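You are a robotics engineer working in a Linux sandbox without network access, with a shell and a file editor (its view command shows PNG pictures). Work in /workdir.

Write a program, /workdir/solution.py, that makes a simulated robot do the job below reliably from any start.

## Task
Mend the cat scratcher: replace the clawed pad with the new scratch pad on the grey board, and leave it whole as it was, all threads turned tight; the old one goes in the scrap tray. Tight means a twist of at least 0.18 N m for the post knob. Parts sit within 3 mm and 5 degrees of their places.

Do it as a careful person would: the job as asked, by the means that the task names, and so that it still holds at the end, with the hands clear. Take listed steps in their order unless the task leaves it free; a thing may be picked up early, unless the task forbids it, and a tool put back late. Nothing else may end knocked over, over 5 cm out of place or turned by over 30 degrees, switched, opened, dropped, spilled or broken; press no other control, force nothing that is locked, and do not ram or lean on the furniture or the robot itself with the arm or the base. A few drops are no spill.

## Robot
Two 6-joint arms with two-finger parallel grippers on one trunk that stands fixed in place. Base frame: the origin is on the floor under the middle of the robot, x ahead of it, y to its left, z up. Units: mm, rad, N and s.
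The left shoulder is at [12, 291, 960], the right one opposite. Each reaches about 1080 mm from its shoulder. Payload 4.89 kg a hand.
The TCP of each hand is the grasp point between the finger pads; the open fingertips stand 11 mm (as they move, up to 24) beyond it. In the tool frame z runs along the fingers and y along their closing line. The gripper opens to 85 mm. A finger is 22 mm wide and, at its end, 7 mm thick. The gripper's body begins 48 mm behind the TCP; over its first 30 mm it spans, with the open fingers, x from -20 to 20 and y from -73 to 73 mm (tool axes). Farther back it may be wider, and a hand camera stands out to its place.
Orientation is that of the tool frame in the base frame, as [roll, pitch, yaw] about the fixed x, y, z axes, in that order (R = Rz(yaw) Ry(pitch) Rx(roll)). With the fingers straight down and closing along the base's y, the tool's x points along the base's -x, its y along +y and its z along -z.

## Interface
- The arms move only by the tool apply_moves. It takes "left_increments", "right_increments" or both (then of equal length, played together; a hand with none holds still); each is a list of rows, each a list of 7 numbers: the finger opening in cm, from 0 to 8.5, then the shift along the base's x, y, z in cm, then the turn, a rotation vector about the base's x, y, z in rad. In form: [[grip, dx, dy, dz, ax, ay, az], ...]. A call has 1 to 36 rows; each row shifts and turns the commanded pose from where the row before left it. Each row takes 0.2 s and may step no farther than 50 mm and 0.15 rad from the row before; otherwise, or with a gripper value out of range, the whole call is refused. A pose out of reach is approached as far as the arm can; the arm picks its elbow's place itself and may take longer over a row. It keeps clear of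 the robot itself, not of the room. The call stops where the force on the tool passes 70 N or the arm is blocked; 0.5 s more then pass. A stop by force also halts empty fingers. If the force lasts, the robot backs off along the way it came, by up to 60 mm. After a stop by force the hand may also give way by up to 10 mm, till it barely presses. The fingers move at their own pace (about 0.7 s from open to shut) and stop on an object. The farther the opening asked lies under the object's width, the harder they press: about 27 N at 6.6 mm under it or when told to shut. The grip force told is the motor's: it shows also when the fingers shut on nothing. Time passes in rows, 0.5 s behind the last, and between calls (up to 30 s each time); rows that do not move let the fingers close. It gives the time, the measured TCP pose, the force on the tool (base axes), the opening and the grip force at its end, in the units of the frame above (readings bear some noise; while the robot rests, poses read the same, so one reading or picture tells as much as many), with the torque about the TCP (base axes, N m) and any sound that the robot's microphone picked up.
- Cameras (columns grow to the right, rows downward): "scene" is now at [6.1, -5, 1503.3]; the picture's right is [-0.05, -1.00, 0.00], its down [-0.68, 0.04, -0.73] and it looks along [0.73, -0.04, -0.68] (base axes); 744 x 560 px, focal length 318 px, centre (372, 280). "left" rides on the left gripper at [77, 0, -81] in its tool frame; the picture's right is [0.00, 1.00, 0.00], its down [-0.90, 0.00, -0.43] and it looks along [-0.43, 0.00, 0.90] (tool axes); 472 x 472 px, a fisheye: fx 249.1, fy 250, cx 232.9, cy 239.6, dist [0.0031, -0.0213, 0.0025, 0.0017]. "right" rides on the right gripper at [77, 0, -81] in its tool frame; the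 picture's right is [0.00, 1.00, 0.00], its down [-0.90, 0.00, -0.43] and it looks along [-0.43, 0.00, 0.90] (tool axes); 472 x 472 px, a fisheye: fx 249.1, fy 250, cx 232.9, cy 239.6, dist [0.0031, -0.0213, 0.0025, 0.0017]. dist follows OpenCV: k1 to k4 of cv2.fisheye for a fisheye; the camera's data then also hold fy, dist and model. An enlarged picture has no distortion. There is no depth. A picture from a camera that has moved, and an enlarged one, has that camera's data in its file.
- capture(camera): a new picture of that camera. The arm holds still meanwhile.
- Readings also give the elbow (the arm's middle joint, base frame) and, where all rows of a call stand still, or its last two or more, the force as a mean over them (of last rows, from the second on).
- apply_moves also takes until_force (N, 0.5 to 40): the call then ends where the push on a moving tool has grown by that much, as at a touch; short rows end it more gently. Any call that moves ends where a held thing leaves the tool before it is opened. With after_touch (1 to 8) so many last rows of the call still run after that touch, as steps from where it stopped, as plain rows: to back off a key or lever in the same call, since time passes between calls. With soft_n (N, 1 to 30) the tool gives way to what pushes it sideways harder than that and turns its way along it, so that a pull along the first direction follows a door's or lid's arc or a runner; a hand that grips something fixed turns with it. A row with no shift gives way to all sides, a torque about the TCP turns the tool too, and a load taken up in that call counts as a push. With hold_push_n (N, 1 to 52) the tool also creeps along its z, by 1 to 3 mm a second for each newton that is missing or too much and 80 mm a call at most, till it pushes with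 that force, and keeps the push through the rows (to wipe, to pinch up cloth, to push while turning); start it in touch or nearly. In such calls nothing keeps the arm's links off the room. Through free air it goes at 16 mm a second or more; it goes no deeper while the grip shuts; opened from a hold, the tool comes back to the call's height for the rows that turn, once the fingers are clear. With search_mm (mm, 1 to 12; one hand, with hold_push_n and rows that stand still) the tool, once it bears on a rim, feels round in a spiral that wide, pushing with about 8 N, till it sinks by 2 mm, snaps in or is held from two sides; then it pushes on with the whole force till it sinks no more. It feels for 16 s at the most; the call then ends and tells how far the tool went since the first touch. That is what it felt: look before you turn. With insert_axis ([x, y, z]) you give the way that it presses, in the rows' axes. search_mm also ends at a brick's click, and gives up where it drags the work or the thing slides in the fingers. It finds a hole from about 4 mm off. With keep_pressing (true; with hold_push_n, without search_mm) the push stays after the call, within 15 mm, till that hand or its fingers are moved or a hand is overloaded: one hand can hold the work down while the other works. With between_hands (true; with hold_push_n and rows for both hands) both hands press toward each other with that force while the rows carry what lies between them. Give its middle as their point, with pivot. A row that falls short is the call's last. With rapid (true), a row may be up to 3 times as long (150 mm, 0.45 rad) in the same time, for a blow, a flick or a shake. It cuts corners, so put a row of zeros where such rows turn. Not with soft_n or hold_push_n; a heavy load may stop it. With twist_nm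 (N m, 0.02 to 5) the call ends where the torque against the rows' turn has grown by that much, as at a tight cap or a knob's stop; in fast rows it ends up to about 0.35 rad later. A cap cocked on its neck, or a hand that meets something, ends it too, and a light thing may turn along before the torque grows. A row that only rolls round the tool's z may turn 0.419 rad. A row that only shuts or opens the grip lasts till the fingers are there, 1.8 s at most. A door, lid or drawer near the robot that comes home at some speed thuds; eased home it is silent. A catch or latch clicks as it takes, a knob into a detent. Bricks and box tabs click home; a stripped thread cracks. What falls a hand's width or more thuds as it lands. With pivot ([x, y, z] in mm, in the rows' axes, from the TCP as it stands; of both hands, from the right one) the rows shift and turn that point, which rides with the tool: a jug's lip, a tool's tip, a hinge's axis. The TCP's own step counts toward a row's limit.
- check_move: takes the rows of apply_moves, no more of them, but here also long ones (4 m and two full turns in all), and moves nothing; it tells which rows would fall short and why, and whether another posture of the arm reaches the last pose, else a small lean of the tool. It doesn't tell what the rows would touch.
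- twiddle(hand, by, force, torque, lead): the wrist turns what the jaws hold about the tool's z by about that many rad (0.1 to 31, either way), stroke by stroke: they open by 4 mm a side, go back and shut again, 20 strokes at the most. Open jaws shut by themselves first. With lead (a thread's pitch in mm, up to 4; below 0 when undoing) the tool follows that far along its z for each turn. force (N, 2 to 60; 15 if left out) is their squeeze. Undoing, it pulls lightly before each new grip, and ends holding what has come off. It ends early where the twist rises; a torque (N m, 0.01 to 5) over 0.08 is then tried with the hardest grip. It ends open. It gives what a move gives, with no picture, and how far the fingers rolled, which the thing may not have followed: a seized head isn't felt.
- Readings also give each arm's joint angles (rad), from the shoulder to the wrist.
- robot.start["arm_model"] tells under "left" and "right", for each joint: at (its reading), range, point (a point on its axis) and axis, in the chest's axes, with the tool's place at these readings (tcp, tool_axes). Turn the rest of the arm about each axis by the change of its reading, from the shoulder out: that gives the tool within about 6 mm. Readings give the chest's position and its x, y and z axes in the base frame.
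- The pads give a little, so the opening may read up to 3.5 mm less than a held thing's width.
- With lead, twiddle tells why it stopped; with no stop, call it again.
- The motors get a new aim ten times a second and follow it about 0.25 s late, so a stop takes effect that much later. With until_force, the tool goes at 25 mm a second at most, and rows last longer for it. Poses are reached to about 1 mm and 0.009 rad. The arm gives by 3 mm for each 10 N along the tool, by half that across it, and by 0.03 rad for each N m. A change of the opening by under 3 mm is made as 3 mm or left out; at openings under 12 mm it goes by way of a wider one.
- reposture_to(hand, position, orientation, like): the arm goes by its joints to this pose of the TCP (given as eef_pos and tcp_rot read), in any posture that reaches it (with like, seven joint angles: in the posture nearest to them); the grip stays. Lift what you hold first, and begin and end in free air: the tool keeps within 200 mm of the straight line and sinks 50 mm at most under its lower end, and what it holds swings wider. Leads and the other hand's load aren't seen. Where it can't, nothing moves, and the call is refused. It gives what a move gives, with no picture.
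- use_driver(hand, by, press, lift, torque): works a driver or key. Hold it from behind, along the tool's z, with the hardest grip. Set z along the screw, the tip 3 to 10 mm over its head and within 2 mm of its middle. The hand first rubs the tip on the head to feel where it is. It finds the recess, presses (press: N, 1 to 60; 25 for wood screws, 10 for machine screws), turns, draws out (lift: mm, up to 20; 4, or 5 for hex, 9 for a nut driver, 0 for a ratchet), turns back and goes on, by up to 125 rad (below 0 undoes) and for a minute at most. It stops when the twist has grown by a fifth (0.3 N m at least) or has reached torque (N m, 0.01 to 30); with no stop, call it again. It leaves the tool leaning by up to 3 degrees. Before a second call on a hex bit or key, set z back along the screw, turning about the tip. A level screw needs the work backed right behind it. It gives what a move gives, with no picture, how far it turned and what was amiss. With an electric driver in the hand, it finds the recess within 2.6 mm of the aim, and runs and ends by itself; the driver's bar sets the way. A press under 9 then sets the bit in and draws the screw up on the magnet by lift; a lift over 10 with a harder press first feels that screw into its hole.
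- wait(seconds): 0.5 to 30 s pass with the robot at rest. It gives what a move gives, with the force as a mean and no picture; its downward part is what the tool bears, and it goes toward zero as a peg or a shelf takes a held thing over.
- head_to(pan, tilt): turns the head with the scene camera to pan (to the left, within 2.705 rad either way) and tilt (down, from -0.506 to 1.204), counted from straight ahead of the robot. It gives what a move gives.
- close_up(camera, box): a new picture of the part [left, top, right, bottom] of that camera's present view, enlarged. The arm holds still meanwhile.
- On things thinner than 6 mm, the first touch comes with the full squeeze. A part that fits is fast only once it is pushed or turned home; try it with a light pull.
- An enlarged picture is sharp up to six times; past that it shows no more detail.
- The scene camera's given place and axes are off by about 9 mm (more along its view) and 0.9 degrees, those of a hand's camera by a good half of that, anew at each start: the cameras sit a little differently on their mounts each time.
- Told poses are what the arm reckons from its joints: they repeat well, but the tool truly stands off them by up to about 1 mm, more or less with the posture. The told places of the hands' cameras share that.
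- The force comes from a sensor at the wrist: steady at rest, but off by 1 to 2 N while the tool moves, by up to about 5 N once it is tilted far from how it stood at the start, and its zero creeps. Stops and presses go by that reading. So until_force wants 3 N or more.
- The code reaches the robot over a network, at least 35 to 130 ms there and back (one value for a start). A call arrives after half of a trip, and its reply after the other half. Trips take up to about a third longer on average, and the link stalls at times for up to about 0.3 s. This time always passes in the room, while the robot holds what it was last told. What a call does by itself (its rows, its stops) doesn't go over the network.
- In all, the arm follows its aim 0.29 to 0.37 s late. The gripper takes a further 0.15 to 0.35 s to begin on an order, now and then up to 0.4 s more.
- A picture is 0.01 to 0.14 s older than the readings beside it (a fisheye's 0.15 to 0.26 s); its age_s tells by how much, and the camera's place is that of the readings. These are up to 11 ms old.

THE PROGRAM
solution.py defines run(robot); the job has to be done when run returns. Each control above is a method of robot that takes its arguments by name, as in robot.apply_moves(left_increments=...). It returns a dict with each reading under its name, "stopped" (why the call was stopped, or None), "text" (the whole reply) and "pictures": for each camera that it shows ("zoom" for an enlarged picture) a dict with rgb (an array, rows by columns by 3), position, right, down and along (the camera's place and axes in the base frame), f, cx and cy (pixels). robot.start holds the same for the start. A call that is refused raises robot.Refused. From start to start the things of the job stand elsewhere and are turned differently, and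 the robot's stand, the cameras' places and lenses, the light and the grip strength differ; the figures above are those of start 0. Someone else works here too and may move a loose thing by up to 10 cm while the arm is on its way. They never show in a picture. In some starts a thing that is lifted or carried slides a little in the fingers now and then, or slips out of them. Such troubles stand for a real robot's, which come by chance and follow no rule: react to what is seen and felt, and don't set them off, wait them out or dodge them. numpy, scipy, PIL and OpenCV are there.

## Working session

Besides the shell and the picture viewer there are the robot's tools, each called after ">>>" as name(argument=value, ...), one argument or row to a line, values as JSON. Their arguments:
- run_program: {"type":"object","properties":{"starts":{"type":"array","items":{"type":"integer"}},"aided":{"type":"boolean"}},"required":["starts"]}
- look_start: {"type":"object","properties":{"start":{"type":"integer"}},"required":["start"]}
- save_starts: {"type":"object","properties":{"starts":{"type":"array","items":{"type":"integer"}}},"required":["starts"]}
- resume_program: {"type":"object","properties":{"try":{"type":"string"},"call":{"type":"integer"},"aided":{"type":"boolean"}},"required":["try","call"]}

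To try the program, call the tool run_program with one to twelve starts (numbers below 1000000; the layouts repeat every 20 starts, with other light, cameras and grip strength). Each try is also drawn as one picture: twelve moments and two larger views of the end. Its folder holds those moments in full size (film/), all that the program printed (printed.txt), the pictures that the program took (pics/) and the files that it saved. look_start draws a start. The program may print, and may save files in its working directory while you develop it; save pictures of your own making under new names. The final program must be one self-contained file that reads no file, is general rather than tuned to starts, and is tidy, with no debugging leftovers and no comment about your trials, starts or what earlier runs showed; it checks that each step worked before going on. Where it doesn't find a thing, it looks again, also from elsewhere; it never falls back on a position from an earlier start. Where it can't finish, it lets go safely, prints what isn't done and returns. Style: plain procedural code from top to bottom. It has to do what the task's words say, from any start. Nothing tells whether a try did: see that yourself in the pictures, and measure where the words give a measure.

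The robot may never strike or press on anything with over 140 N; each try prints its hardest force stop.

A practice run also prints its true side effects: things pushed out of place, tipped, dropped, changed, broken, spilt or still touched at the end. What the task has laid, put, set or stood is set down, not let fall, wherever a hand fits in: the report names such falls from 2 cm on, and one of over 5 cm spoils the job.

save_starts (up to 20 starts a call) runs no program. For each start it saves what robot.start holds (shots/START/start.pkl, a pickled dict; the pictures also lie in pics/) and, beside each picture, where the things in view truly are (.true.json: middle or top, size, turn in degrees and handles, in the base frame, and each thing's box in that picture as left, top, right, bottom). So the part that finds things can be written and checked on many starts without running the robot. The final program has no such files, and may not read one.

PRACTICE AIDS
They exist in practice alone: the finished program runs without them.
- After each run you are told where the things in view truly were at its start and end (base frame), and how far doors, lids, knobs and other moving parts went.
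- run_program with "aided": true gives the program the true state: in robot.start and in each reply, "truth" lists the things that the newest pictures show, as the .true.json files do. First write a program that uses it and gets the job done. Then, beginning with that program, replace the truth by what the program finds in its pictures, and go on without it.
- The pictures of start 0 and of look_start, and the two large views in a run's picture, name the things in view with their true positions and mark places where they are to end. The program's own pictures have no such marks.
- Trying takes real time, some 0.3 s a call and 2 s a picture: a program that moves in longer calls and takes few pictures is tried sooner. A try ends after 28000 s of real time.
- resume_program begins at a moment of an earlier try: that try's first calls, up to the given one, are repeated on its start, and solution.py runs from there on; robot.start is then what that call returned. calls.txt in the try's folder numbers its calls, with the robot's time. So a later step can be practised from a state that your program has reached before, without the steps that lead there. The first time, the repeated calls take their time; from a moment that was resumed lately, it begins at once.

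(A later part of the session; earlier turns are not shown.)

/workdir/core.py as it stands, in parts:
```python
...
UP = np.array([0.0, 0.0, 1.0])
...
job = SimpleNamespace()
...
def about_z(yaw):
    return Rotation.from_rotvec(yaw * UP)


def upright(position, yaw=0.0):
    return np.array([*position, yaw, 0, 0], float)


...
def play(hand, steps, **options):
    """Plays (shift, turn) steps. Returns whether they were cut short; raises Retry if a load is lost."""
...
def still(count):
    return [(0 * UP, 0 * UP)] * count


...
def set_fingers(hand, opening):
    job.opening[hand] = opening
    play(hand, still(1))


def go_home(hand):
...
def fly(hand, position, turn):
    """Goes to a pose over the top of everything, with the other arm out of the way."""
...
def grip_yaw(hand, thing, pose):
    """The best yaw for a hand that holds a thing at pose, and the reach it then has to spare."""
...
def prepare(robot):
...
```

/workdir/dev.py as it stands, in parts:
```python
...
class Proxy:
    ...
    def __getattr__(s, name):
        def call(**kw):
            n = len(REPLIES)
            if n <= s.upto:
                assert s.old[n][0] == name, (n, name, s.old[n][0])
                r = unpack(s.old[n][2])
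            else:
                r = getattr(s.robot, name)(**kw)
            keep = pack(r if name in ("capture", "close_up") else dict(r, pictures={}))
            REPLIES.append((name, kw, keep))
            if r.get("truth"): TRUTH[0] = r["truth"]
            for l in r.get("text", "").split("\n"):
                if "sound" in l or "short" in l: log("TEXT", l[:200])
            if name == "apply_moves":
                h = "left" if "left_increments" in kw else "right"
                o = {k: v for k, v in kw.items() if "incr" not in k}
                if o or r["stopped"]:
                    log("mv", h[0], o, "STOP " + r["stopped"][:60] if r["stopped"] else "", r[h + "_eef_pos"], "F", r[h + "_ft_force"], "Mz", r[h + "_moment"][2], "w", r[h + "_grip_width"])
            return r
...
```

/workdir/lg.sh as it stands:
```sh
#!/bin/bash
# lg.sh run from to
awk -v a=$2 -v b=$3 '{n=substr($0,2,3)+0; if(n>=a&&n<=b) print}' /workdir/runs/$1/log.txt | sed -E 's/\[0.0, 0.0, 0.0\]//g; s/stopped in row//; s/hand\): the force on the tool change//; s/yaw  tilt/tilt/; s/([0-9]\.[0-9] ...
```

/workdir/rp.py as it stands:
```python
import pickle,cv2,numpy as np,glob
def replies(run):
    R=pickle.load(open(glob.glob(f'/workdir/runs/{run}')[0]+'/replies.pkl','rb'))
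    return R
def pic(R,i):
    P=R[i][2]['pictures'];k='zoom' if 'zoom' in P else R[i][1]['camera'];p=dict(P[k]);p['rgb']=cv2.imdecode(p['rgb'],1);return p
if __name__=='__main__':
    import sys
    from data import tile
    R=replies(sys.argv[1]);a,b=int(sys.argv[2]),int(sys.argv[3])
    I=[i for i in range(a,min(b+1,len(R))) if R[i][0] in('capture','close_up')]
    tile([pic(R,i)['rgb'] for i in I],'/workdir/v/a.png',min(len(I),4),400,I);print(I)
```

View /workdir/v/a.png

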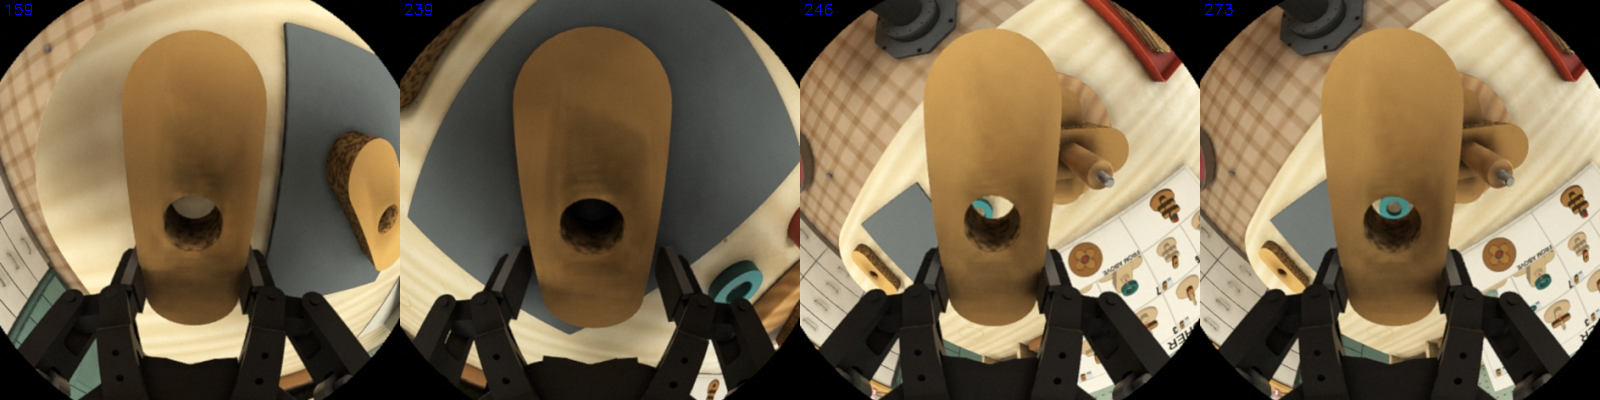

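```bash
cd /workdir; python - <<'E'
from rp import *
import glob
for d in sorted(glob.glob('runs/01[34]_*')):
    R=replies(d[5:])
    print(d[5:],[(i,l[7:]) for i,r in enumerate(R) for l in r[2].get('text','').split('\n') if 'heard' in l])
E
sed -i 's/if "sound" in l or "short" in l/if "heard" in l or "short" in l/' dev.py
cat core.py > solution.py; cat >> solution.py <<'E'


def run(robot):
    prepare(robot)
    job.clear = 998
    T = robot.start["truth"]
    t = [t for t in T if t["name"] == "scratch pad" and t["centre"][2] < 770][0]
    knob = [t for t in T if t["name"] == "post knob"][0]
    job.post = np.array(knob["centre"], float) - 15 * UP
    pose = upright(np.array(t["centre"]) - 15 * UP, np.radians(t["yaw"]))
    h = "right"
    go_home("left")
    job.hand = h
    yaw = grip_yaw(h, job.new, pose)[0]
    job.opening[h] = 74
    fly(h, pose[:3] + about_z(yaw).apply(job.new.grip), about_z(yaw))
    for o in (55, 54, 53, 52, 51, 50, 49, 48):
        set_fingers(h, 60)
        set_fingers(h, o)
        a = dict(job.reading)
        play(h, still(3))
        print("pad", o, a[h + "_grip_width"], a[h + "_gripper_force"], job.reading[h + "_grip_width"], job.reading[h + "_gripper_force"], [l for l in (a["text"] + job.reading["text"]).split("\n") if "heard" in l])
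    set_fingers(h, 74)
    job.opening[h] = 58
    fly(h, job.post + 26 * UP, about_z(0))
    for o in (38, 37, 36, 35, 33, 30):
        set_fingers(h, 46)
        set_fingers(h, o)
        print("knob", o, job.reading[h + "_grip_width"], job.reading[h + "_gripper_force"])
    set_fingers(h, 60)
E
```

```text
013_start0 []
013_start1 []
013_start17 []
013_start5 []
014_start102 []
014_start103 []
014_start104 []
014_start106 [(240, 'crack')]
014_start107 []
014_start108 []
014_start109 []
014_start110 []
014_start111 []
014_start112 []
014_start113 []
014_start5 [(151, 'thud')]
```

>>> run_program(
  starts=[106,17,103],
  aided=true,
)

```text
start 106: the program ran to its end; ended at 70 s after 44 calls; force stops 0; side effects: none; picture: runs/015_start106/film.png
truly, at the start (base frame, mm): scratcher base middle [778.0, -50.0, 844.0], turned -67.0 degrees; scratch pad middle [778.0, -50.0, 785.0], turned -127.0 degrees; scratch pad middle [778.0, -50.0, 815.0], turned -37.0 degrees; scratch pad middle [778.0, -50.0, 845.0], turned -127.0 degrees; scratch pad middle [781.0, -371.0, 761.0], turned -150.0 degrees; scratch pad middle [778.0, -50.0, 905.0], turned -137.0 degrees; post collar middle [778.0, -50.0, 927.0], turned -67.0 degrees; post knob middle [778.0, -50.0, 949.0], turned -67.0 degrees; clawed pad middle [778.0, -50.0, 875.0], turned -47.0 degrees; scrap top [725.0, 252.0, 744.0], turned -87.0 degrees; scrap tray middle [725.0, 252.0, 757.0], turned -87.0 degrees
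truly, at the end (base frame, mm): scratcher base middle [778.0, -50.0, 844.0], turned -66.0 degrees; scratch pad middle [778.0, -50.0, 785.0], turned -126.0 degrees; scratch pad middle [778.0, -50.0, 815.0], turned -36.0 degrees; scratch pad middle [778.0, -50.0, 845.0], turned -126.0 degrees; scratch pad middle [781.0, -371.0, 761.0], turned -150.0 degrees; scratch pad middle [778.0, -50.0, 905.0], turned -136.0 degrees; post collar middle [778.0, -50.0, 927.0], turned -66.0 degrees; post knob middle [778.0, -50.0, 949.0], turned -67.0 degrees; clawed pad middle [778.0, -50.0, 875.0], turned -46.0 degrees; scrap top [725.0, 252.0, 744.0], turned -87.0 degrees; scratcher leaflet middle [1081.0, -50.0, 873.0], turned -100.0 degrees; scrap tray middle [725.0, 252.0, 757.0], turned -87.0 degrees; grey board middle [773.0, -375.0, 743.0], turned -104.0 degrees
pad 55 55.2 0.1 55.2 0.1 []
pad 54 54.5 0.0 54.5 0.0 []
pad 53 54.0 2.3 54.0 1.5 []
pad 52 53.5 6.3 53.5 5.8 []
pad 51 53.5 7.8 53.5 7.3 []
pad 50 53.2 13.0 53.2 12.9 []
pad 49 53.2 18.6 53.2 18.9 []
pad 48 52.8 24.4 52.8 24.4 []
knob 38 38.0 0.8
knob 37 37.5 1.4
knob 36 37.5 21.7
knob 35 37.5 16.4
knob 33 37.5 25.5
knob 30 37.5 43.4

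start 17: the program ran to its end; ended at 65 s after 44 calls; force stops 0; side effects: none; picture: runs/015_start17/film.png
truly, at the start (base frame, mm): scratcher base middle [774.0, -3.0, 844.0], turned -72.0 degrees; scratch pad middle [774.0, -3.0, 785.0], turned -132.0 degrees; scratch pad middle [774.0, -3.0, 815.0], turned -42.0 degrees; scratch pad middle [774.0, -3.0, 845.0], turned -132.0 degrees; scratch pad middle [673.0, -278.0, 761.0], turned 172.0 degrees; scratch pad middle [774.0, -3.0, 905.0], turned -142.0 degrees; post collar middle [774.0, -3.0, 927.0], turned -72.0 degrees; post knob middle [774.0, -3.0, 949.0], turned -72.0 degrees; clawed pad middle [774.0, -3.0, 875.0], turned -52.0 degrees; scrap top [739.0, 321.0, 744.0], turned -94.0 degrees; scrap tray middle [739.0, 321.0, 757.0], turned -94.0 degrees
truly, at the end (base frame, mm): scratcher base middle [773.0, -3.0, 844.0], turned -72.0 degrees; scratch pad middle [773.0, -3.0, 785.0], turned -132.0 degrees; scratch pad middle [773.0, -3.0, 815.0], turned -42.0 degrees; scratch pad middle [773.0, -3.0, 845.0], turned -132.0 degrees; scratch pad middle [672.0, -278.0, 761.0], turned 172.0 degrees; scratch pad middle [773.0, -3.0, 905.0], turned -142.0 degrees; post collar middle [773.0, -3.0, 927.0], turned -72.0 degrees; post knob middle [773.0, -3.0, 949.0], turned -72.0 degrees; clawed pad middle [773.0, -3.0, 875.0], turned -52.0 degrees; scrap top [739.0, 321.0, 744.0], turned -94.0 degrees; scratcher leaflet middle [1080.0, 12.0, 873.0], turned -92.0 degrees; grey board middle [799.0, -292.0, 743.0], turned -91.0 degrees; scrap tray middle [739.0, 321.0, 757.0], turned -94.0 degrees
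pad 55 55.4 0.0 55.4 0.1 []
pad 54 54.2 0.1 54.2 0.1 []
pad 53 53.8 1.3 53.8 0.9 []
pad 52 53.8 3.8 53.8 3.4 []
pad 51 53.4 6.9 53.4 6.7 []
pad 50 53.4 9.6 53.4 9.3 []
pad 49 53.0 11.8 53.0 11.7 []
pad 48 53.0 13.5 53.0 13.6 []
knob 38 38.6 0.5
knob 37 37.4 1.9
knob 36 37.4 24.6
knob 35 37.4 18.7
knob 33 37.4 18.9
knob 30 37.4 23.8

start 103: the program ran to its end; ended at 66 s after 44 calls; force stops 0; side effects: none; picture: runs/015_start103/film.png
truly, at the start (base frame, mm): scratcher base middle [791.0, -93.0, 844.0], turned -99.0 degrees; scratch pad middle [791.0, -93.0, 785.0], turned -159.0 degrees; scratch pad middle [791.0, -93.0, 815.0], turned -69.0 degrees; scratch pad middle [791.0, -93.0, 845.0], turned -159.0 degrees; scratch pad middle [788.0, -384.0, 761.0], turned -35.0 degrees; scratch pad middle [791.0, -93.0, 905.0], turned -169.0 degrees; post collar middle [791.0, -93.0, 927.0], turned -99.0 degrees; post knob middle [791.0, -93.0, 949.0], turned -99.0 degrees; clawed pad middle [791.0, -93.0, 875.0], turned -79.0 degrees; scrap top [840.0, 189.0, 744.0], turned -80.0 degrees
truly, at the end (base frame, mm): scratcher base middle [791.0, -93.0, 844.0], turned -99.0 degrees; scratch pad middle [791.0, -93.0, 785.0], turned -159.0 degrees; scratch pad middle [791.0, -93.0, 815.0], turned -69.0 degrees; scratch pad middle [791.0, -93.0, 845.0], turned -159.0 degrees; scratch pad middle [788.0, -384.0, 761.0], turned -35.0 degrees; scratch pad middle [791.0, -93.0, 905.0], turned -169.0 degrees; post collar middle [791.0, -93.0, 927.0], turned -99.0 degrees; post knob middle [791.0, -93.0, 949.0], turned -99.0 degrees; clawed pad middle [791.0, -93.0, 875.0], turned -79.0 degrees; scrap top [840.0, 189.0, 744.0], turned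 -80.0 degrees; scratcher leaflet middle [1124.0, -53.0, 873.0], turned -76.0 degrees; scrap tray middle [840.0, 189.0, 757.0], turned -80.0 degrees; grey board middle [864.0, -392.0, 743.0], turned -88.0 degrees
pad 55 55.2 0.1 55.2 0.1 []
pad 54 54.4 0.1 54.4 0.1 []
pad 53 54.0 1.2 54.0 1.5 []
pad 52 53.5 5.3 53.5 5.4 []
pad 51 53.5 6.9 53.5 6.5 []
pad 50 53.2 10.2 53.2 10.2 []
pad 49 53.2 14.1 53.2 14.4 []
pad 48 53.2 14.5 53.2 14.9 []
knob 38 38.4 0.1
knob 37 37.6 0.9
knob 36 37.6 16.7
knob 35 37.6 17.5
knob 33 37.6 17.7
knob 30 37.6 23.2
```

```bash
cd /workdir; echo 103; ./lg.sh 014_start103 240 275; echo 107; ./lg.sh 014_start107 138 160; echo 111; ./lg.sh 014_start111 145 170; echo 113; ./lg.sh 014_start113 118 140; echo 110; grep -n "!!" runs/014_start110/log.txt; echo 5;  ./lg.sh 014_start5 140 185
```

```text
103
[240 402.4] =seek True scrap tray [841.0, 187.5, 742.6] [9.9, 0.0, 0.0] merit 0.97 | err [1.0, -1.5, 20.6] yaw -0.1 tilt 0 (scrap tray)
[240 402.4] deliver new pad put_on_post <lambda>
[240 402.4] take right new pad
[245 414.8] =seek True new pad [787.1, -384.8, 745.2] [144.5, -1.2, 0.2] merit 0.93 | err [-0.9, -0.8, -0.8] yaw -0.5 tilt 0 (scratch pad)
[247 416.4] =seek True new pad [787.3, -384.3, 745.4] [144.5, -0.2, -0.6] merit 0.91 | err [-0.7, -0.3, -0.6] yaw -0.5 tilt 0 (scratch pad)
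[251 420.7] mv r {'until_force': 6} [815.3, -404.1, 771.4] F [0.3, -1.0, 0.2] Mz -0.01 w 74.4
[254 426.1] =set_fingers 39.94 w 50.4 gf 31.9 F [-0.7, -0.8, 3.1] at [815.5, -405.0, 772.5] lastfit 1.00 [787.6, -384.3, 745.6] [144.5, -0.2, -0.6]
[255 428.0] put_on_post right
[259 436.1] =sight_stud True [790.2, -94.7, 934.3] support 0.97 | err [-0.8, -0.7] base yaw -99.0
[260 436.1] =pose_in_hand [-32.9, 0.4, -31.4] [-1.0, 0.0, -2.5] support 0.56 | err [-0.6, 2.0, -5.3] yaw -0.5 tilt 0 (scratch pad)
[262 438.5] =pose_in_hand [-32.8, 0.3, -31.4] [-1.0, 0.0, -2.5] support 0.60 | err [-0.0, 1.2, -5.4] yaw 0.4 tilt 3 (scratch pad)
[266 442.9] mv r {'until_force': 7} STOP 13 (right [783.0, -61.3, 956.8] F [0.5, -0.4, 0.5] Mz 0.0 w 49.9
[268 447.1] mv r {'hold_push_n': 8, 'search_mm': 4} STOP 5 (right hand): it sank and bears again, or i [783.5, -59.4, 885.8] F [0.6, 0.0, 2.1] Mz -0.01 w 51.6
[270 456.4] mv r {'until_force': 3} STOP 1 (right d [783.6, -59.1, 885.8] F [0.4, -0.5, 0.9] Mz 0.0 w 51.1
[272 460.2] =set_fingers 71.94 w 72.0 gf 0.1 F [0.3, -0.8, 0.2] at [783.6, -59.1, 885.8] lastfit 0.60 [-32.7, 4.0, -22.5] [-3.0, 0.0, 6.2]
[275 463.8] =sight_stud True [791.0, -94.8, 934.3] support 0.89 | err [-0.0, -0.8] base yaw -99.0
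107
[139 232.8] =pose_in_hand [-0.6, 0.3, -24.1] [0.0, 0.0, -0.6] support 1.00 | err [0.7, -0.0, -0.6] tilt 1 (post collar)
[141 234.2] mv r {'until_force': 4} STOP 15 (right [860.2, -197.5, 763.8] F [0.2, 0.3, 0.8] Mz 0.0 w 49.9
[143 239.9] =set_fingers 69.95 w 70.6 gf 0.1 F [-0.1, 0.6, 0.3] at [860.2, -197.5, 763.9] lastfit 1.00 [-0.6, 0.3, -24.1] [0.0, 0.0, -0.6]
[145 242.0] =seek True collar [858.5, -197.7, 739.2] [0.0, 0.1, -0.0] merit 1.00 | err [0.5, -0.7, -0.8] tilt 0 (post collar)
[145 242.0] uncover_pad 890.7
[149 247.3] =sight_stud True [806.6, -33.3, 934.7] support 0.83 | err [0.6, -0.3] base yaw -112.0
[150 247.3] =fit_on_post pad [806.0, -33.6, 890.7] [177.5, 0.0, 0.0] support 0.80 | err [-0.0, -0.6, 0.7] yaw -0.5 tilt 0 (scratch pad)
[153 250.8] =sight_stud True [806.7, -33.0, 934.7] support 0.84 | err [0.7, -0.0] base yaw -112.0
[154 250.8] =fit_on_post pad [805.6, -33.3, 890.7] [177.6, 0.0, 0.0] support 0.77 | err [-0.4, -0.3, 0.7] yaw -0.4 tilt 0 (scratch pad)
[154 250.8] =is_clawed False
[154 250.8] =fit_on_post pad [805.8, -32.3, 860.7] [268.7, 0.0, 0.0] support 0.58 | err [-0.2, 0.7, 0.7] yaw 0.7 tilt 0 (clawed pad)
[154 250.8] deliver good pad park
[154 250.8] !! deliver GiveUp the good pad is out of reach
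[155 252.4] =set_fingers 85 w 85.0 gf 0.1 F [-0.7, 0.2, -0.5] at [839.0, -35.8, 998.9] lastfit 0.58 [805.7, -33.6, 860.7] [297.5, 0.0, 0.0]
111
[147 263.0] =pose_in_hand [0.9, -1.2, -23.5] [0.0, 0.0, -0.4] support 1.00 | err [-1.5, -0.9, -1.2] tilt 0 (post collar)
[149 264.5] mv l {'until_force': 4} STOP 14 (left d [657.7, 14.3, 762.5] F [-0.3, 0.4, 0.8] Mz 0.02 w 52.1
[151 270.9] =set_fingers 69.95 w 69.9 gf 0.1 F [-0.1, 0.2, -0.2] at [657.6, 14.4, 762.5] lastfit 1.00 [0.9, -1.2, -23.5] [0.0, 0.0, -0.4]
[153 273.1] =seek True collar [657.8, 12.8, 738.7] [0.0, -0.3, 0.1] merit 0.95 | err [-1.2, -1.2, -1.3] tilt 0 (post collar)
[153 273.1] uncover_pad 889.6
[157 278.9] =sight_stud True [829.4, 52.9, 933.6] support 0.98 | err [-1.6, -1.1] base yaw -103.0
[158 278.9] =fit_on_post pad [828.8, 52.3, 889.6] [7.1, 0.0, 0.0] support 0.84 | err [-2.2, -1.7, -0.4] yaw 0.1 tilt 0 (scratch pad)
[161 282.8] =sight_stud True [829.4, 52.9, 933.6] support 0.97 | err [-1.6, -1.1] base yaw -103.0
[162 282.8] =fit_on_post pad [829.6, 52.5, 889.6] [7.0, 0.0, 0.0] support 0.89 | err [-1.4, -1.5, -0.4] yaw 0.0 tilt 0 (scratch pad)
[162 282.8] =is_clawed False
[162 282.8] =fit_on_post pad [829.1, 53.8, 859.6] [96.8, 0.0, 0.0] support 0.52 | err [-1.9, -0.2, -0.4] yaw -0.2 tilt 0 (clawed pad)
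[162 282.8] deliver good pad park
[162 282.8] !! deliver GiveUp the good pad is out of reach
[163 284.7] =set_fingers 85 w 84.8 gf 0.1 F [-0.3, 0.2, -0.4] at [852.2, 62.4, 997.6] lastfit 0.52 [828.8, 52.6, 859.6] [124.3, 0.0, 0.0]
113
[119 222.6] =sight_stud True [773.2, 64.2, 934.0] support 0.94 | err [-0.8, 0.2] base yaw -78.0
[120 222.6] =fit_on_post collar [773.7, 63.7, 918.4] support 0.89 | err [-0.3, -0.3, -1.6] tilt 0 (post collar)
[122 224.6] mv l {'until_force': 6} [774.0, 63.5, 943.0] F [0.5, 0.3, 0.6] Mz 0.02 w 72.4
[125 231.0] =set_fingers 37.95 w 52.0 gf 30.6 F [0.4, 0.3, 1.0] at [774.1, 63.4, 943.5] lastfit 0.96 [773.8, 63.4, 918.6] 
[126 231.0] mv l {'until_force': 5} [774.0, 63.3, 997.6] F [0.9, 0.2, -1.2] Mz -0.03 w 52.0
[127 236.0] park left
[130 241.5] =pose_in_hand [-0.4, -0.3, -24.4] [0.0, 0.0, 0.1] support 1.00 | err [-0.6, 0.3, -1.5] tilt 0 (post collar)
[132 243.1] mv l {'until_force': 4} STOP 15 (left d [665.1, 420.2, 763.5] F [0.2, -0.4, 0.3] Mz -0.02 w 52.0
[134 249.4] =set_fingers 69.95 w 70.0 gf 0.1 F [0.2, -0.3, -0.2] at [665.1, 420.3, 763.5] lastfit 1.00 [-0.4, -0.3, -24.4] [0.0, 0.0, 0.1]
[136 251.6] =seek False collar [665.6, 420.0, 740.0] [12.7, 0.0, 0.0] merit 0.68 | err [0.6, -0.0, 0.0] tilt 0 (post collar)
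[136 251.6] !! park Retry the collar is not where it was put
[136 251.6] find_again collar
[137 254.6] locate collar
[139 256.0] =seek True collar [663.6, 419.9, 740.2] [0.0, 0.2, 0.1] merit 1.00 | err [-1.4, -0.1, 0.2] tilt 0 (post collar)
[139 256.0] take left collar
110
95:[225  391.6]     !! take Retry the fingers did not get round the new pad
5
[140 244.6] =sight_stud True [838.2, -136.2, 935.0] support 0.87 | err [-0.8, -0.2] base yaw -87.0
[141 244.6] =fit_on_post pad [837.8, -136.7, 891.0] [22.7, 0.0, 0.0] support 0.78 | err [-1.2, -0.7, 1.0] yaw -0.3 tilt 0 (scratch pad)
[141 244.6] =is_clawed False
[141 244.6] =fit_on_post pad [837.9, -136.0, 861.0] [113.5, 0.0, 0.0] support 0.57 | err [-1.1, 0.0, 1.0] yaw 0.5 tilt 0 (clawed pad)
[141 244.6] deliver good pad park
[141 244.6] take right good pad
[143 246.8] =sight_stud True [838.5, -136.2, 935.0] support 0.84 | err [-0.5, -0.2] base yaw -87.0
[144 246.8] =fit_on_post good pad [838.2, -136.7, 891.0] [22.7, 0.0, 0.0] support 0.80 | err [-0.8, -0.7, 1.0] yaw -0.3 tilt 0 (scratch pad)
[146 248.8] mv r {'until_force': 6} [870.4, -123.1, 916.0] F [0.4, 0.4, 0.5] Mz 0.0 w 74.3
[149 255.7] =set_fingers 39.94 w 53.2 gf 28.9 F [0.9, 0.2, 1.5] at [870.5, -123.4, 917.4] lastfit 0.93 [838.7, -136.4, 890.1] [22.7, 0.0, 0.0]
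[150 255.7] mv r {'until_force': 5} [870.9, -123.4, 998.6] F [-0.2, 1.0, -0.6] Mz -0.02 w 53.2
[151 262.0] park right
[152 262.0] mv r {} STOP 9 (right hand): the held thing left the tool; [740.3, 117.7, 998.4] F [-0.3, 0.5, 0.4] Mz -0.01 w 40.5
[153 265.5] !! park Retry the good pad left the fingers
[153 265.5] find_again good pad
[156 269.4] =sight_stud True [838.4, -136.3, 935.0] support 0.97 | err [-0.6, -0.3] base yaw -87.0
[157 269.4] =fit_on_post good pad [838.3, -137.3, 891.0] [19.3, 0.0, 0.0] support 0.30 | err [-0.7, -1.3, 31.0] yaw 86.3 tilt 0 (clawed pad)
[157 269.4] locate good pad
[160 273.9] =seek True good pad [706.1, 106.6, 738.5] [29.3, 2.2, -1.7] merit 0.97 | err [0.1, 0.6, -1.5] yaw -0.7 tilt 0 (scratch pad)
[160 273.9] take right good pad
[162 276.3] =seek True good pad [705.7, 106.2, 739.2] [29.4, 0.7, -0.8] merit 0.95 | err [-0.3, 0.2, -0.8] yaw -0.6 tilt 0 (scratch pad)
[166 280.6] mv r {'until_force': 6} [735.5, 123.1, 766.4] F [-0.3, 0.7, 0.7] Mz -0.01 w 74.3
[169 286.3] =set_fingers 39.94 w 52.8 gf 29.0 F [0.1, 0.4, 0.5] at [735.3, 123.0, 765.7] lastfit 0.92 [705.3, 105.8, 739.7] [29.4, 0.7, -0.8]
[170 288.3] park right
[172 289.7] =pose_in_hand [-34.5, -0.2, -26.6] [0.3, 0.0, -0.5] support 0.79 | err [-0.0, 0.4, -1.1] yaw 0.2 tilt 0 (scratch pad)
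[174 291.1] mv r {'until_force': 4} STOP 15 (right [741.2, 117.4, 765.9] F [0.3, 0.7, 0.3] Mz 0.0 w 52.8
[176 297.2] =set_fingers 71.94 w 71.5 gf 0.1 F [0.0, 0.8, -0.6] at [741.1, 117.4, 765.9] lastfit 0.79 [-34.5, -0.2, -26.6] [0.3, 0.0, -0.5]
[178 299.3] =seek True good pad [710.9, 100.2, 739.3] [29.5, 0.7, -0.7] merit 0.93 | err [-0.1, 0.2, -0.7] yaw -0.5 tilt 0 (scratch pad)
[178 299.3] uncover_pad 861.0
[182 305.4] =sight_stud True [838.0, -136.2, 935.0] support 1.00 | err [-1.0, -0.2] base yaw -87.0
[183 305.4] =fit_on_post pad [837.5, -134.6, 861.0] [112.2, 0.0, 0.0] support 0.32 | err [-1.5, 1.4, 1.0] yaw -0.8 tilt 0 (clawed pad)
[185 307.4] =sight_stud True [838.3, -136.3, 935.0] support 1.00 | err [-0.7, -0.3] base yaw -87.0
```

```bash
cd /workdir; ls; wc -l core.py; sed -n 1,420p core.py
```

```text
aided.py
body.py
core.py
data.py
dev.py
fix.pkl
lg.sh
lib0.py
mk.sh
mont.py
pics
pr.sh
reach.py
rp.py
runs
shots
solution.py
start0
t1.py
t10.py
t11.py
t12.py
t13.py
t14.py
t2.py
t3.py
t4.py
t5.py
t6.py
t7.py
t8.py
t9.py
tv.py
v
vis.py
1097 core.py
"""Mends the cat scratcher: takes it apart down to the clawed pad, puts that pad in the scrap
tray, fits the new one and builds the scratcher up again as it was.

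Lengths are in mm, angles in rad. A thing's pose is [x, y, z, yaw, roll, pitch] of the middle of
its underside. A hand's own axes are: x the way its camera looks, y the closing line, z up the arm.
"""
from types import SimpleNamespace

import cv2
import numpy as np
from scipy.ndimage import gaussian_filter1d
from scipy.optimize import least_squares
from scipy.spatial.transform import Rotation

# The robot.
SIDE = {"left": 1, "right": -1}
TOOL_TO_HAND = Rotation.from_euler("xyz", [np.pi, 0, np.pi])
UP = np.array([0.0, 0.0, 1.0])
SHUT_FINGERTIPS = 24.0
ROLL_RANGE = 2.8
FINGER_ROOM = 16.0

# The scratcher. job.post is the knob's seat, on the post's axis.
BASE_RADIUS = 105.0
SEAT_HEIGHT = 194.0
THREAD_PITCH = 1.25
THREAD_LENGTH = 8.0
TIGHT_TWIST = 0.28
PRESS = 3.0

job = SimpleNamespace()


class Retry(Exception):
    """The step in hand did not work and has to begin again with a fresh look."""


class GiveUp(Exception):
    """The job cannot be finished."""


# ---------------------------------------------------------------- shapes

def solid(profile, half=(0, 0)):
    """Points on rings of (radius, height), drawn apart by half into a rounded box."""
    angle = (np.arange(72) + 0.5) * np.pi / 36
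    ring = np.c_[np.cos(angle), np.sin(angle)]
    return np.vstack([np.c_[r * ring + np.sign(ring) * half, np.full(72, z)] for r, z in profile])


KNOB_SHAPE = [(solid([(19, 0), (19, 22), (10, 30.7)]), "red")]
CAP_SHAPE = KNOB_SHAPE + [(solid([(26, -14), (26, 0)]), "teal")]
COLLAR_SHAPE = [(solid([(26, 0), (26, 14)]), "teal")]
PAD_SHAPE = [(solid([(27, 0), (27, 30)], (48, 0)), "tan"), (solid([(12.75, 30)]), "hole")]
STUD_SHAPE = [(solid([(4, -1), (4, 13.3), (3.4, 14)]), "steel")]
TRAY_SHAPE = [(solid([(10, 0), (10, 35)], (94, 59)), "red")]


def new_thing(name, shape, grip=(0, 0, 0), roughness=1.0):
    """A thing to find and move. grip is where the TCP holds it, from the middle of its underside."""
    length, width, height = shape[0][0].max(0)
    radius = min(width, 27)
    return SimpleNamespace(name=name, shape=shape, colour=shape[0][1], grip=np.array(grip, float),
                           roughness=roughness, radius=radius, height=height, is_round=length < width + 1,
                           half=np.array([length, width]) - radius, pose=None, on_post=False,
                           seat=None, yaw=0.0, beneath=0.0)


def new_pad(name):
    return new_thing(name, PAD_SHAPE, (35, 0, 26))


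def wrap(angle, period=2 * np.pi):
    return (angle + period / 2) % period - period / 2


def about_z(yaw):
    return Rotation.from_rotvec(yaw * UP)


def upright(position, yaw=0.0):
    return np.array([*position, yaw, 0, 0], float)


def turn_of(pose):
    return Rotation.from_rotvec([pose[4], pose[5], 0]) * about_z(pose[3])


def placed(points, pose):
    return turn_of(pose).apply(points) + pose[:3]


def apart(a, b):
    """Level distance."""
    return np.linalg.norm(np.asarray(a)[..., :2] - np.asarray(b)[..., :2], axis=-1)


def gap_to(points, thing, pose):
    """Level distance of points from a thing's outline, below zero within it."""
    local = (points[..., :2] - pose[:2]) @ about_z(pose[3]).as_matrix()[:2, :2]
    return np.linalg.norm(np.maximum(np.abs(local) - thing.half, 0), axis=-1) - thing.radius


# ---------------------------------------------------------------- pictures

def view_of(picture):
    return SimpleNamespace(
        rgb=np.asarray(picture["rgb"], np.float32), eye=np.array(picture["position"], float),
        axes=np.array([picture["right"], picture["down"], picture["along"]], float),
        focal=np.array([picture["f"], picture.get("fy", picture["f"])]),
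        middle=np.array([picture["cx"], picture["cy"]]),
        fisheye=picture["dist"] if picture.get("model") == "fisheye" else None)


def corrected(view, error):
    """The view with its camera shifted and turned by error, given in the camera's axes."""
    view = SimpleNamespace(**vars(view))
    view.eye = view.eye + error[:3] @ view.axes
    view.axes = Rotation.from_rotvec(error[3:]).as_matrix() @ view.axes
    return view


def project(view, points):
    local = (np.asarray(points, float) - view.eye) @ view.axes.T
    aside = np.hypot(local[..., 0], local[..., 1]) + 1e-9
    angle = np.arctan2(aside, local[..., 2])
    if view.fisheye is None:
        spread = np.tan(np.minimum(angle, 1.5))
    else:
        spread = angle * (1 + sum(k * angle ** (2 * i + 2) for i, k in enumerate(view.fisheye)))
    return view.middle + view.focal * local[..., :2] * (spread / aside)[..., None]


def ray_through(view, pixel):
    offset = (pixel - view.middle) / view.focal
    spread = np.linalg.norm(offset) + 1e-9
    ray = np.r_[offset, 1 if view.fisheye is None else spread / np.tan(spread)] @ view.axes
    return ray / np.linalg.norm(ray)


def colours_at(view, pixels):
    pixels = pixels.astype(np.float32)
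    return cv2.remap(view.rgb, pixels[..., 0], pixels[..., 1], cv2.INTER_LINEAR)


def tint(rgb, colour):
    """How much of a colour there is, whatever the brightness."""
    r, g, b = np.moveaxis(np.log(rgb + 12), -1, 0)
    return {"red": r - g, "teal": g - r, "warm": r - b,
            "tan": np.clip(g - b, 0.25, 0.55), "steel": -np.hypot(r - g, g - b)}[colour]


def plan_view(view, centre, radius, cell):
    """A level grid of points round centre, and the colours seen at them."""
    steps = np.arange(-radius, radius + cell / 2, cell)
    grid = np.stack(np.meshgrid(centre[0] + steps, centre[1] + steps, centre[2], indexing="ij"), -1)[:, :, 0]
    return grid, colours_at(view, project(view, grid))


def outline(view, cloud, pose):
    """Points spread along a convex solid's outline, their pixels and the outward normals there."""
    world = placed(cloud, pose)
    rays = world - view.eye
    ahead = rays.mean(0) / np.linalg.norm(rays.mean(0))
    flat = rays @ np.linalg.svd(ahead[None])[2][1:].T / (rays @ ahead)[:, None]
    hull = cv2.convexHull(np.float32(1000 * flat), returnPoints=False)[:, 0]
    hull = np.append(hull, hull[0])
    run = np.r_[0, np.cumsum(np.linalg.norm(np.diff(project(view, world[hull]), axis=0), axis=1) + 1e-6)]
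    marks = np.linspace(0, run[-1], 120, endpoint=False)
    points = np.stack([np.interp(marks, run, cloud[hull, k]) for k in range(3)], 1)
    pixels = project(view, placed(points, pose))
    along = np.roll(pixels, -1, 0) - np.roll(pixels, 1, 0)
    normals = along[:, ::-1] * [1, -1] / (np.linalg.norm(along, axis=1)[:, None] + 1e-9)
    return points, pixels, normals * np.sign(np.sum(normals * (pixels - pixels.mean(0))))


def edges(view, cloud, colour, pose, reach):
    """For each outline point, the best edge of the right colour within reach pixels, and its weight."""
    points, pixels, normals = outline(view, cloud, pose)
    count = int(2 * reach) + 3
    steps = np.arange(-count - 8, count + 9) / 2
    strips = colours_at(view, pixels[:, None] + steps[:, None] * normals[:, None])
    soft = gaussian_filter1d(strips, 2, axis=1)
    inner, outer = soft[:, 2:-14], soft[:, 14:-2]
    strength = np.linalg.norm(gaussian_filter1d(strips, 2, axis=1, order=1), axis=2)[:, 8:-8]
    strength /= soft.mean((1, 2))[:, None] + 20
    if colour in ("tan", "hole"):
        strength *= np.clip((tint(inner if colour == "tan" else outer, "warm") - 0.25) / 0.2, 0, 1)
    else:
        strength *= np.clip((tint(inner, colour) - tint(outer, colour)) / 0.25, 0, 1)
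    best = np.clip(np.argmax(strength * np.exp(-2 * (steps[8:-8] / count) ** 2), axis=1), 1, 2 * count - 1)
    before, peak, after = (strength[np.arange(len(best)), best + k] for k in (-1, 0, 1))
    shift = steps[8 + best] + 0.25 * np.clip((after - before) / np.maximum(2 * peak - before - after, 1e-9), -2, 2)
    inside = np.all((pixels > 4) & (pixels < np.array(view.rgb.shape[1::-1]) - 5), axis=1)
    return points, pixels + shift[:, None] * normals, normals, np.clip(peak / 0.03 - 0.15, 0, 1) * inside


def fit(view, shape, guess, leeway, reach, roughness=1.0, hidden=None):
    """Fits a shape's outline to the picture's edges. leeway tells how far each figure of the pose
    may be off. Returns the pose and the share of the outline that the edges bear out."""
    guess, leeway = np.array(guess, float), np.array(leeway, float)
    free = leeway > 0
    pose = guess.copy()
    scale = view.focal[0] / np.linalg.norm(guess[:3] + shape[0][0].mean(0) - view.eye)
    for span in np.maximum([reach, reach, reach / 2, reach / 4, 0], roughness) * scale:
        found = [edges(view, cloud, colour, pose, span) for cloud, colour in shape]
        points, pixels, normals, weights = (np.concatenate(column) for column in zip(*found))
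        shown = np.ones(len(points), bool) if hidden is None else ~hidden(placed(points, pose))
        weights = weights * shown

        def gaps(change):
            pose[free] = guess[free] + change * leeway[free]
            return np.sum((project(view, placed(points, pose)) - pixels) * normals, axis=1)

        def cost(change):
            misses = gaps(change) / max(span / 5, 0.5)
            return np.r_[np.sign(misses) * np.sqrt(weights * np.log1p(misses ** 2)), change]

        left = gaps(least_squares(cost, (pose - guess)[free] / leeway[free], max_nfev=12).x)
    return pose, np.sum(weights * (np.abs(left) < max(0.5 * roughness * scale, 1))) / max(shown.sum(), 1)


def best_fit(fits):
    return max(fits, key=lambda result: result[1])


def spot_cap(view):
    """The knob's seat, from the largest red blob on a teal one that has their shape; else None."""
    redness = tint(cv2.GaussianBlur(view.rgb, (0, 0), 1), "red")
    redness -= np.median(redness)
    from_teal = cv2.distanceTransform(np.uint8(redness > -0.3), cv2.DIST_L2, 3)
    count, labels, stats, middles = cv2.connectedComponentsWithStats(np.uint8(redness > 0.4))
    for blob in sorted(range(1, count), key=lambda i: -stats[i, cv2.CC_STAT_AREA])[:12]:
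        area = stats[blob, cv2.CC_STAT_AREA]
        if area > 30 and np.mean(from_teal[labels == blob] < 3 + np.sqrt(area) / 10) > 0.03:
            guess = view.eye + ray_through(view, middles[blob]) * view.focal[0] * np.sqrt(1400 / area) - 14 * UP
            pose, support = fit(view, CAP_SHAPE, upright(guess), [40, 40, 40, 0, 0, 0], 10)
            if support > 0.5 and pose[2] > 300:
                return pose[:3]
    return None


def likely_poses(view, thing, centre, radius):
    """Where, within radius and at centre's height, a patch has the thing's colour and outline."""
    size = np.linalg.norm(thing.half) + thing.radius + 15
    grid, rgb = plan_view(view, centre + 0.7 * thing.height * UP, radius + size, 3)
    steps = np.arange(-(size // 3), size // 3 + 1) * 3
    patch = np.stack(np.meshgrid(steps, steps, indexing="ij"), -1)
    yaws = [0] if thing.is_round else np.arange(24) * np.pi / 24
    shade, scores = tint(rgb, thing.colour), []
    for yaw in yaws:
        gap = gap_to(patch, thing, upright([0, 0, 0], yaw))
        within, around = gap < -2, (gap > 3) & (gap < 14)
        scores.append(cv2.filter2D(shade, -1, within / within.sum() - around / around.sum()))
    score = np.max(scores, axis=0) * (apart(grid, centre) < radius)
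    poses, least = [], max(0.06, 0.4 * score.max())
    while len(poses) < 10 and score.max() > least:
        peak = np.unravel_index(np.argmax(score), score.shape)
        poses.append(upright([*grid[peak][:2], centre[2]], yaws[np.argmax([s[peak] for s in scores])]))
        score[apart(grid, grid[peak]) < 55] = 0
    return poses


def is_clawed(view, pose):
    """Whether the top of the pad at pose is crossed by dark scratches."""
    grid = np.stack(np.meshgrid(np.arange(-62, 63), np.arange(-16, 17), 30.0, indexing="ij"), -1)[:, :, 0]
    light = colours_at(view, project(view, placed(grid.reshape(-1, 3), pose)).reshape(125, 33, 2)).sum(2) + 30
    light = cv2.GaussianBlur(light, (0, 0), 0.7)
    scratched = light < 0.86 * cv2.morphologyEx(light, cv2.MORPH_CLOSE, np.ones((7, 1)))
    return max(scratched[:34].mean(), scratched[-34:].mean()) > 0.06


def map_bare_table(view):
    """Notes for each point of the table round the scratcher how far it is from any edge or thing."""
    grid, rgb = plan_view(view, [*job.post[:2], job.table], 700, 4)
    rgb = cv2.GaussianBlur(rgb, (0, 0), 1)
    looks = np.dstack([np.log(rgb.sum(2) + 30), tint(rgb, "red"), tint(rgb, "warm")])
    close = apart(grid, job.post) < 2 * BASE_RADIUS
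    table = np.median(looks[close & (looks[..., 0] >= np.median(looks[close, 0]))], axis=0)
    bare = np.all(np.abs(looks - table) < [0.5, 0.1, 0.3], axis=2) & (np.hypot(*np.gradient(looks[..., 0])) < 0.07)
    labels = cv2.connectedComponents(np.uint8(bare), connectivity=4)[1]
    bare &= np.isin(labels, np.flatnonzero(np.bincount(labels[bare & close], minlength=1) > 100))
    bare[4:] &= bare[:-4].copy()  # The table's front face looks like its top.
    job.grid = grid
    job.room = 4 * cv2.distanceTransform(np.pad(np.uint8(bare), 1), cv2.DIST_L2, 5)[1:-1, 1:-1]


# ---------------------------------------------------------------- arms

def hand_pose(hand):
    turn = Rotation.from_euler("xyz", job.reading[hand + "_tcp_rot"]) * TOOL_TO_HAND
    return np.array(job.reading[hand + "_eef_pos"], float), turn


def shoulder(hand):
    return np.array(job.reading["chest position"]) + [60, 420 * SIDE[hand], 0]


def spare_reach(hand, position):
    """How much farther than this a hand that points down could go."""
    rise = position[2] + 242 - shoulder(hand)[2]
    return np.hypot(np.sqrt(816 ** 2 - rise ** 2) + 100, 133) - apart(position, shoulder(hand))


def within_reach(hand, position):
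    """The position, drawn toward the shoulder as far as need be."""
    inward = (shoulder(hand) - position) * [1, 1, 0] / apart(position, shoulder(hand))
    return position + inward * max(0, 8 - spare_reach(hand, position))


def easy_yaw(hand, position):
    """The hand's yaw with the last joint in the middle of its range."""
    x, y, _ = position[:3] - shoulder(hand)
    return np.arctan2(y, x) + SIDE[hand] * np.arcsin(133 / np.hypot(x, y))


def yaw_and_lean(hand, position, turn):
    x, y, _ = turn.apply([0, 1, 0])
    middle = easy_yaw(hand, position)
    yaw = middle + wrap(np.arctan2(-x, y) - middle)
    return yaw, (turn * about_z(-yaw)).as_rotvec()


def play(hand, steps, **options):
    """Plays (shift, turn) steps. Returns whether they were cut short; raises Retry if a load is lost."""
    rows = [[float(v) for v in (job.opening[hand] / 10, *np.divide(shift, 10), *turn)] for shift, turn in steps]
    for first in range(0, len(rows), 36):
        job.reading = job.robot.apply_moves(**{hand + "_increments": rows[first:first + 36]}, **options)
        stopped = bool(job.reading["stopped"])
        if stopped:
            break
    if job.held:
        if stopped:
            job.reading = job.robot.wait(seconds=0.5)
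        if job.reading[hand + "_grip_width"] < 2 * job.held.radius - 7:
            lost, job.held = job.held, None
            lost.pose = np.r_[hand_pose(hand)[0][:2], lost.pose[2:]]
            raise Retry(f"the {lost.name} left the fingers")
    return stopped


def still(count):
    return [(0 * UP, 0 * UP)] * count


def move(hand, position, turn=None, step=40, **options):
    """Goes straight to a pose. Returns whether a touch that was watched for ended the move."""
    here, now = hand_pose(hand)
    yaw, lean = yaw_and_lean(hand, here, now)
    end_yaw, end_lean = (yaw, lean) if turn is None else yaw_and_lean(hand, position, turn)
    swing = abs(end_yaw - yaw) + np.linalg.norm(end_lean - lean)
    count = int(max(np.linalg.norm(position - here) / step, swing / 0.14)) + 1
    path = [Rotation.from_rotvec(lean + (end_lean - lean) * k) * about_z(yaw + (end_yaw - yaw) * k)
            for k in np.linspace(0, 1, count + 1)]
    steps = [((position - here) / count, (b * a.inv()).as_rotvec()) for a, b in zip(path, path[1:])]
    stopped = play(hand, steps + still(0 if options else 2), **options)
    if stopped and not options:
        raise Retry("the arm was stopped on its way")
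    return stopped


def settle_at(hand, position, turn):
    """Goes to a pose and takes out what is left of the arm's error."""
    for _ in range(3):
        move(hand, position, turn)
        if apart(hand_pose(hand)[0], position) < 0.35:
            break


def move_to_height(hand, height, step=40, **options):
    return move(hand, np.r_[hand_pose(hand)[0][:2], height], step=step, **options)


def roll_to(hand, yaw):
    angle = yaw - yaw_and_lean(hand, *hand_pose(hand))[0]
    count = int(abs(angle) / 0.4) + 1
    play(hand, [(0 * UP, UP * angle / count)] * count + still(1))


def set_fingers(hand, opening):
    job.opening[hand] = opening
    play(hand, still(1))


def go_home(hand):
    home = shoulder(hand) + [340, 180 * SIDE[hand], 100]
    if apart(hand_pose(hand)[0], home) > 10:
        if hand_pose(hand)[0][2] < job.clear - 3:
            move_to_height(hand, job.clear)
        job.opening[hand] = 85
        move(hand, home, about_z(0.5 * SIDE[hand]))


def fly(hand, position, turn):
    """Goes to a pose over the top of everything, with the other arm out of the way."""
    if job.hand != hand:
        go_home(job.hand)
        job.hand = hand
    here = hand_pose(hand)[0]
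    if apart(here, position) > 25 or (hand_pose(hand)[1] * turn.inv()).magnitude() > 0.3:
        if here[2] < job.clear - 3:
            move(hand, within_reach(hand, np.r_[here[:2], job.clear]))
        move(hand, within_reach(hand, np.r_[position[:2], max(position[2], job.clear)]), turn)
    move(hand, position, turn)


def look(camera, point=None, radius=None):
    """A picture from the corrected camera; with point and radius, an enlarged one of that part."""
    if point is None:
        picture = job.robot.capture(camera=camera)["pictures"][camera]
        job.whole[camera] = view_of(picture)
    else:
        whole = job.whole[camera]
        if camera in SIDE:
            position, turn = hand_pose(camera)
            whole.eye, whole.axes = position + turn.apply(job.mount[camera][0]), turn.apply(job.mount[camera][1])
        centre = project(corrected(whole, job.error[camera]), point)
        size = whole.focal[0] * np.arctan(radius / np.linalg.norm(point - whole.eye))
        centre = np.clip(centre, size, np.array(whole.rgb.shape[1::-1]) - 1 - size)
        box = [int(v) for v in (*(centre - size), *(centre + size))]
```

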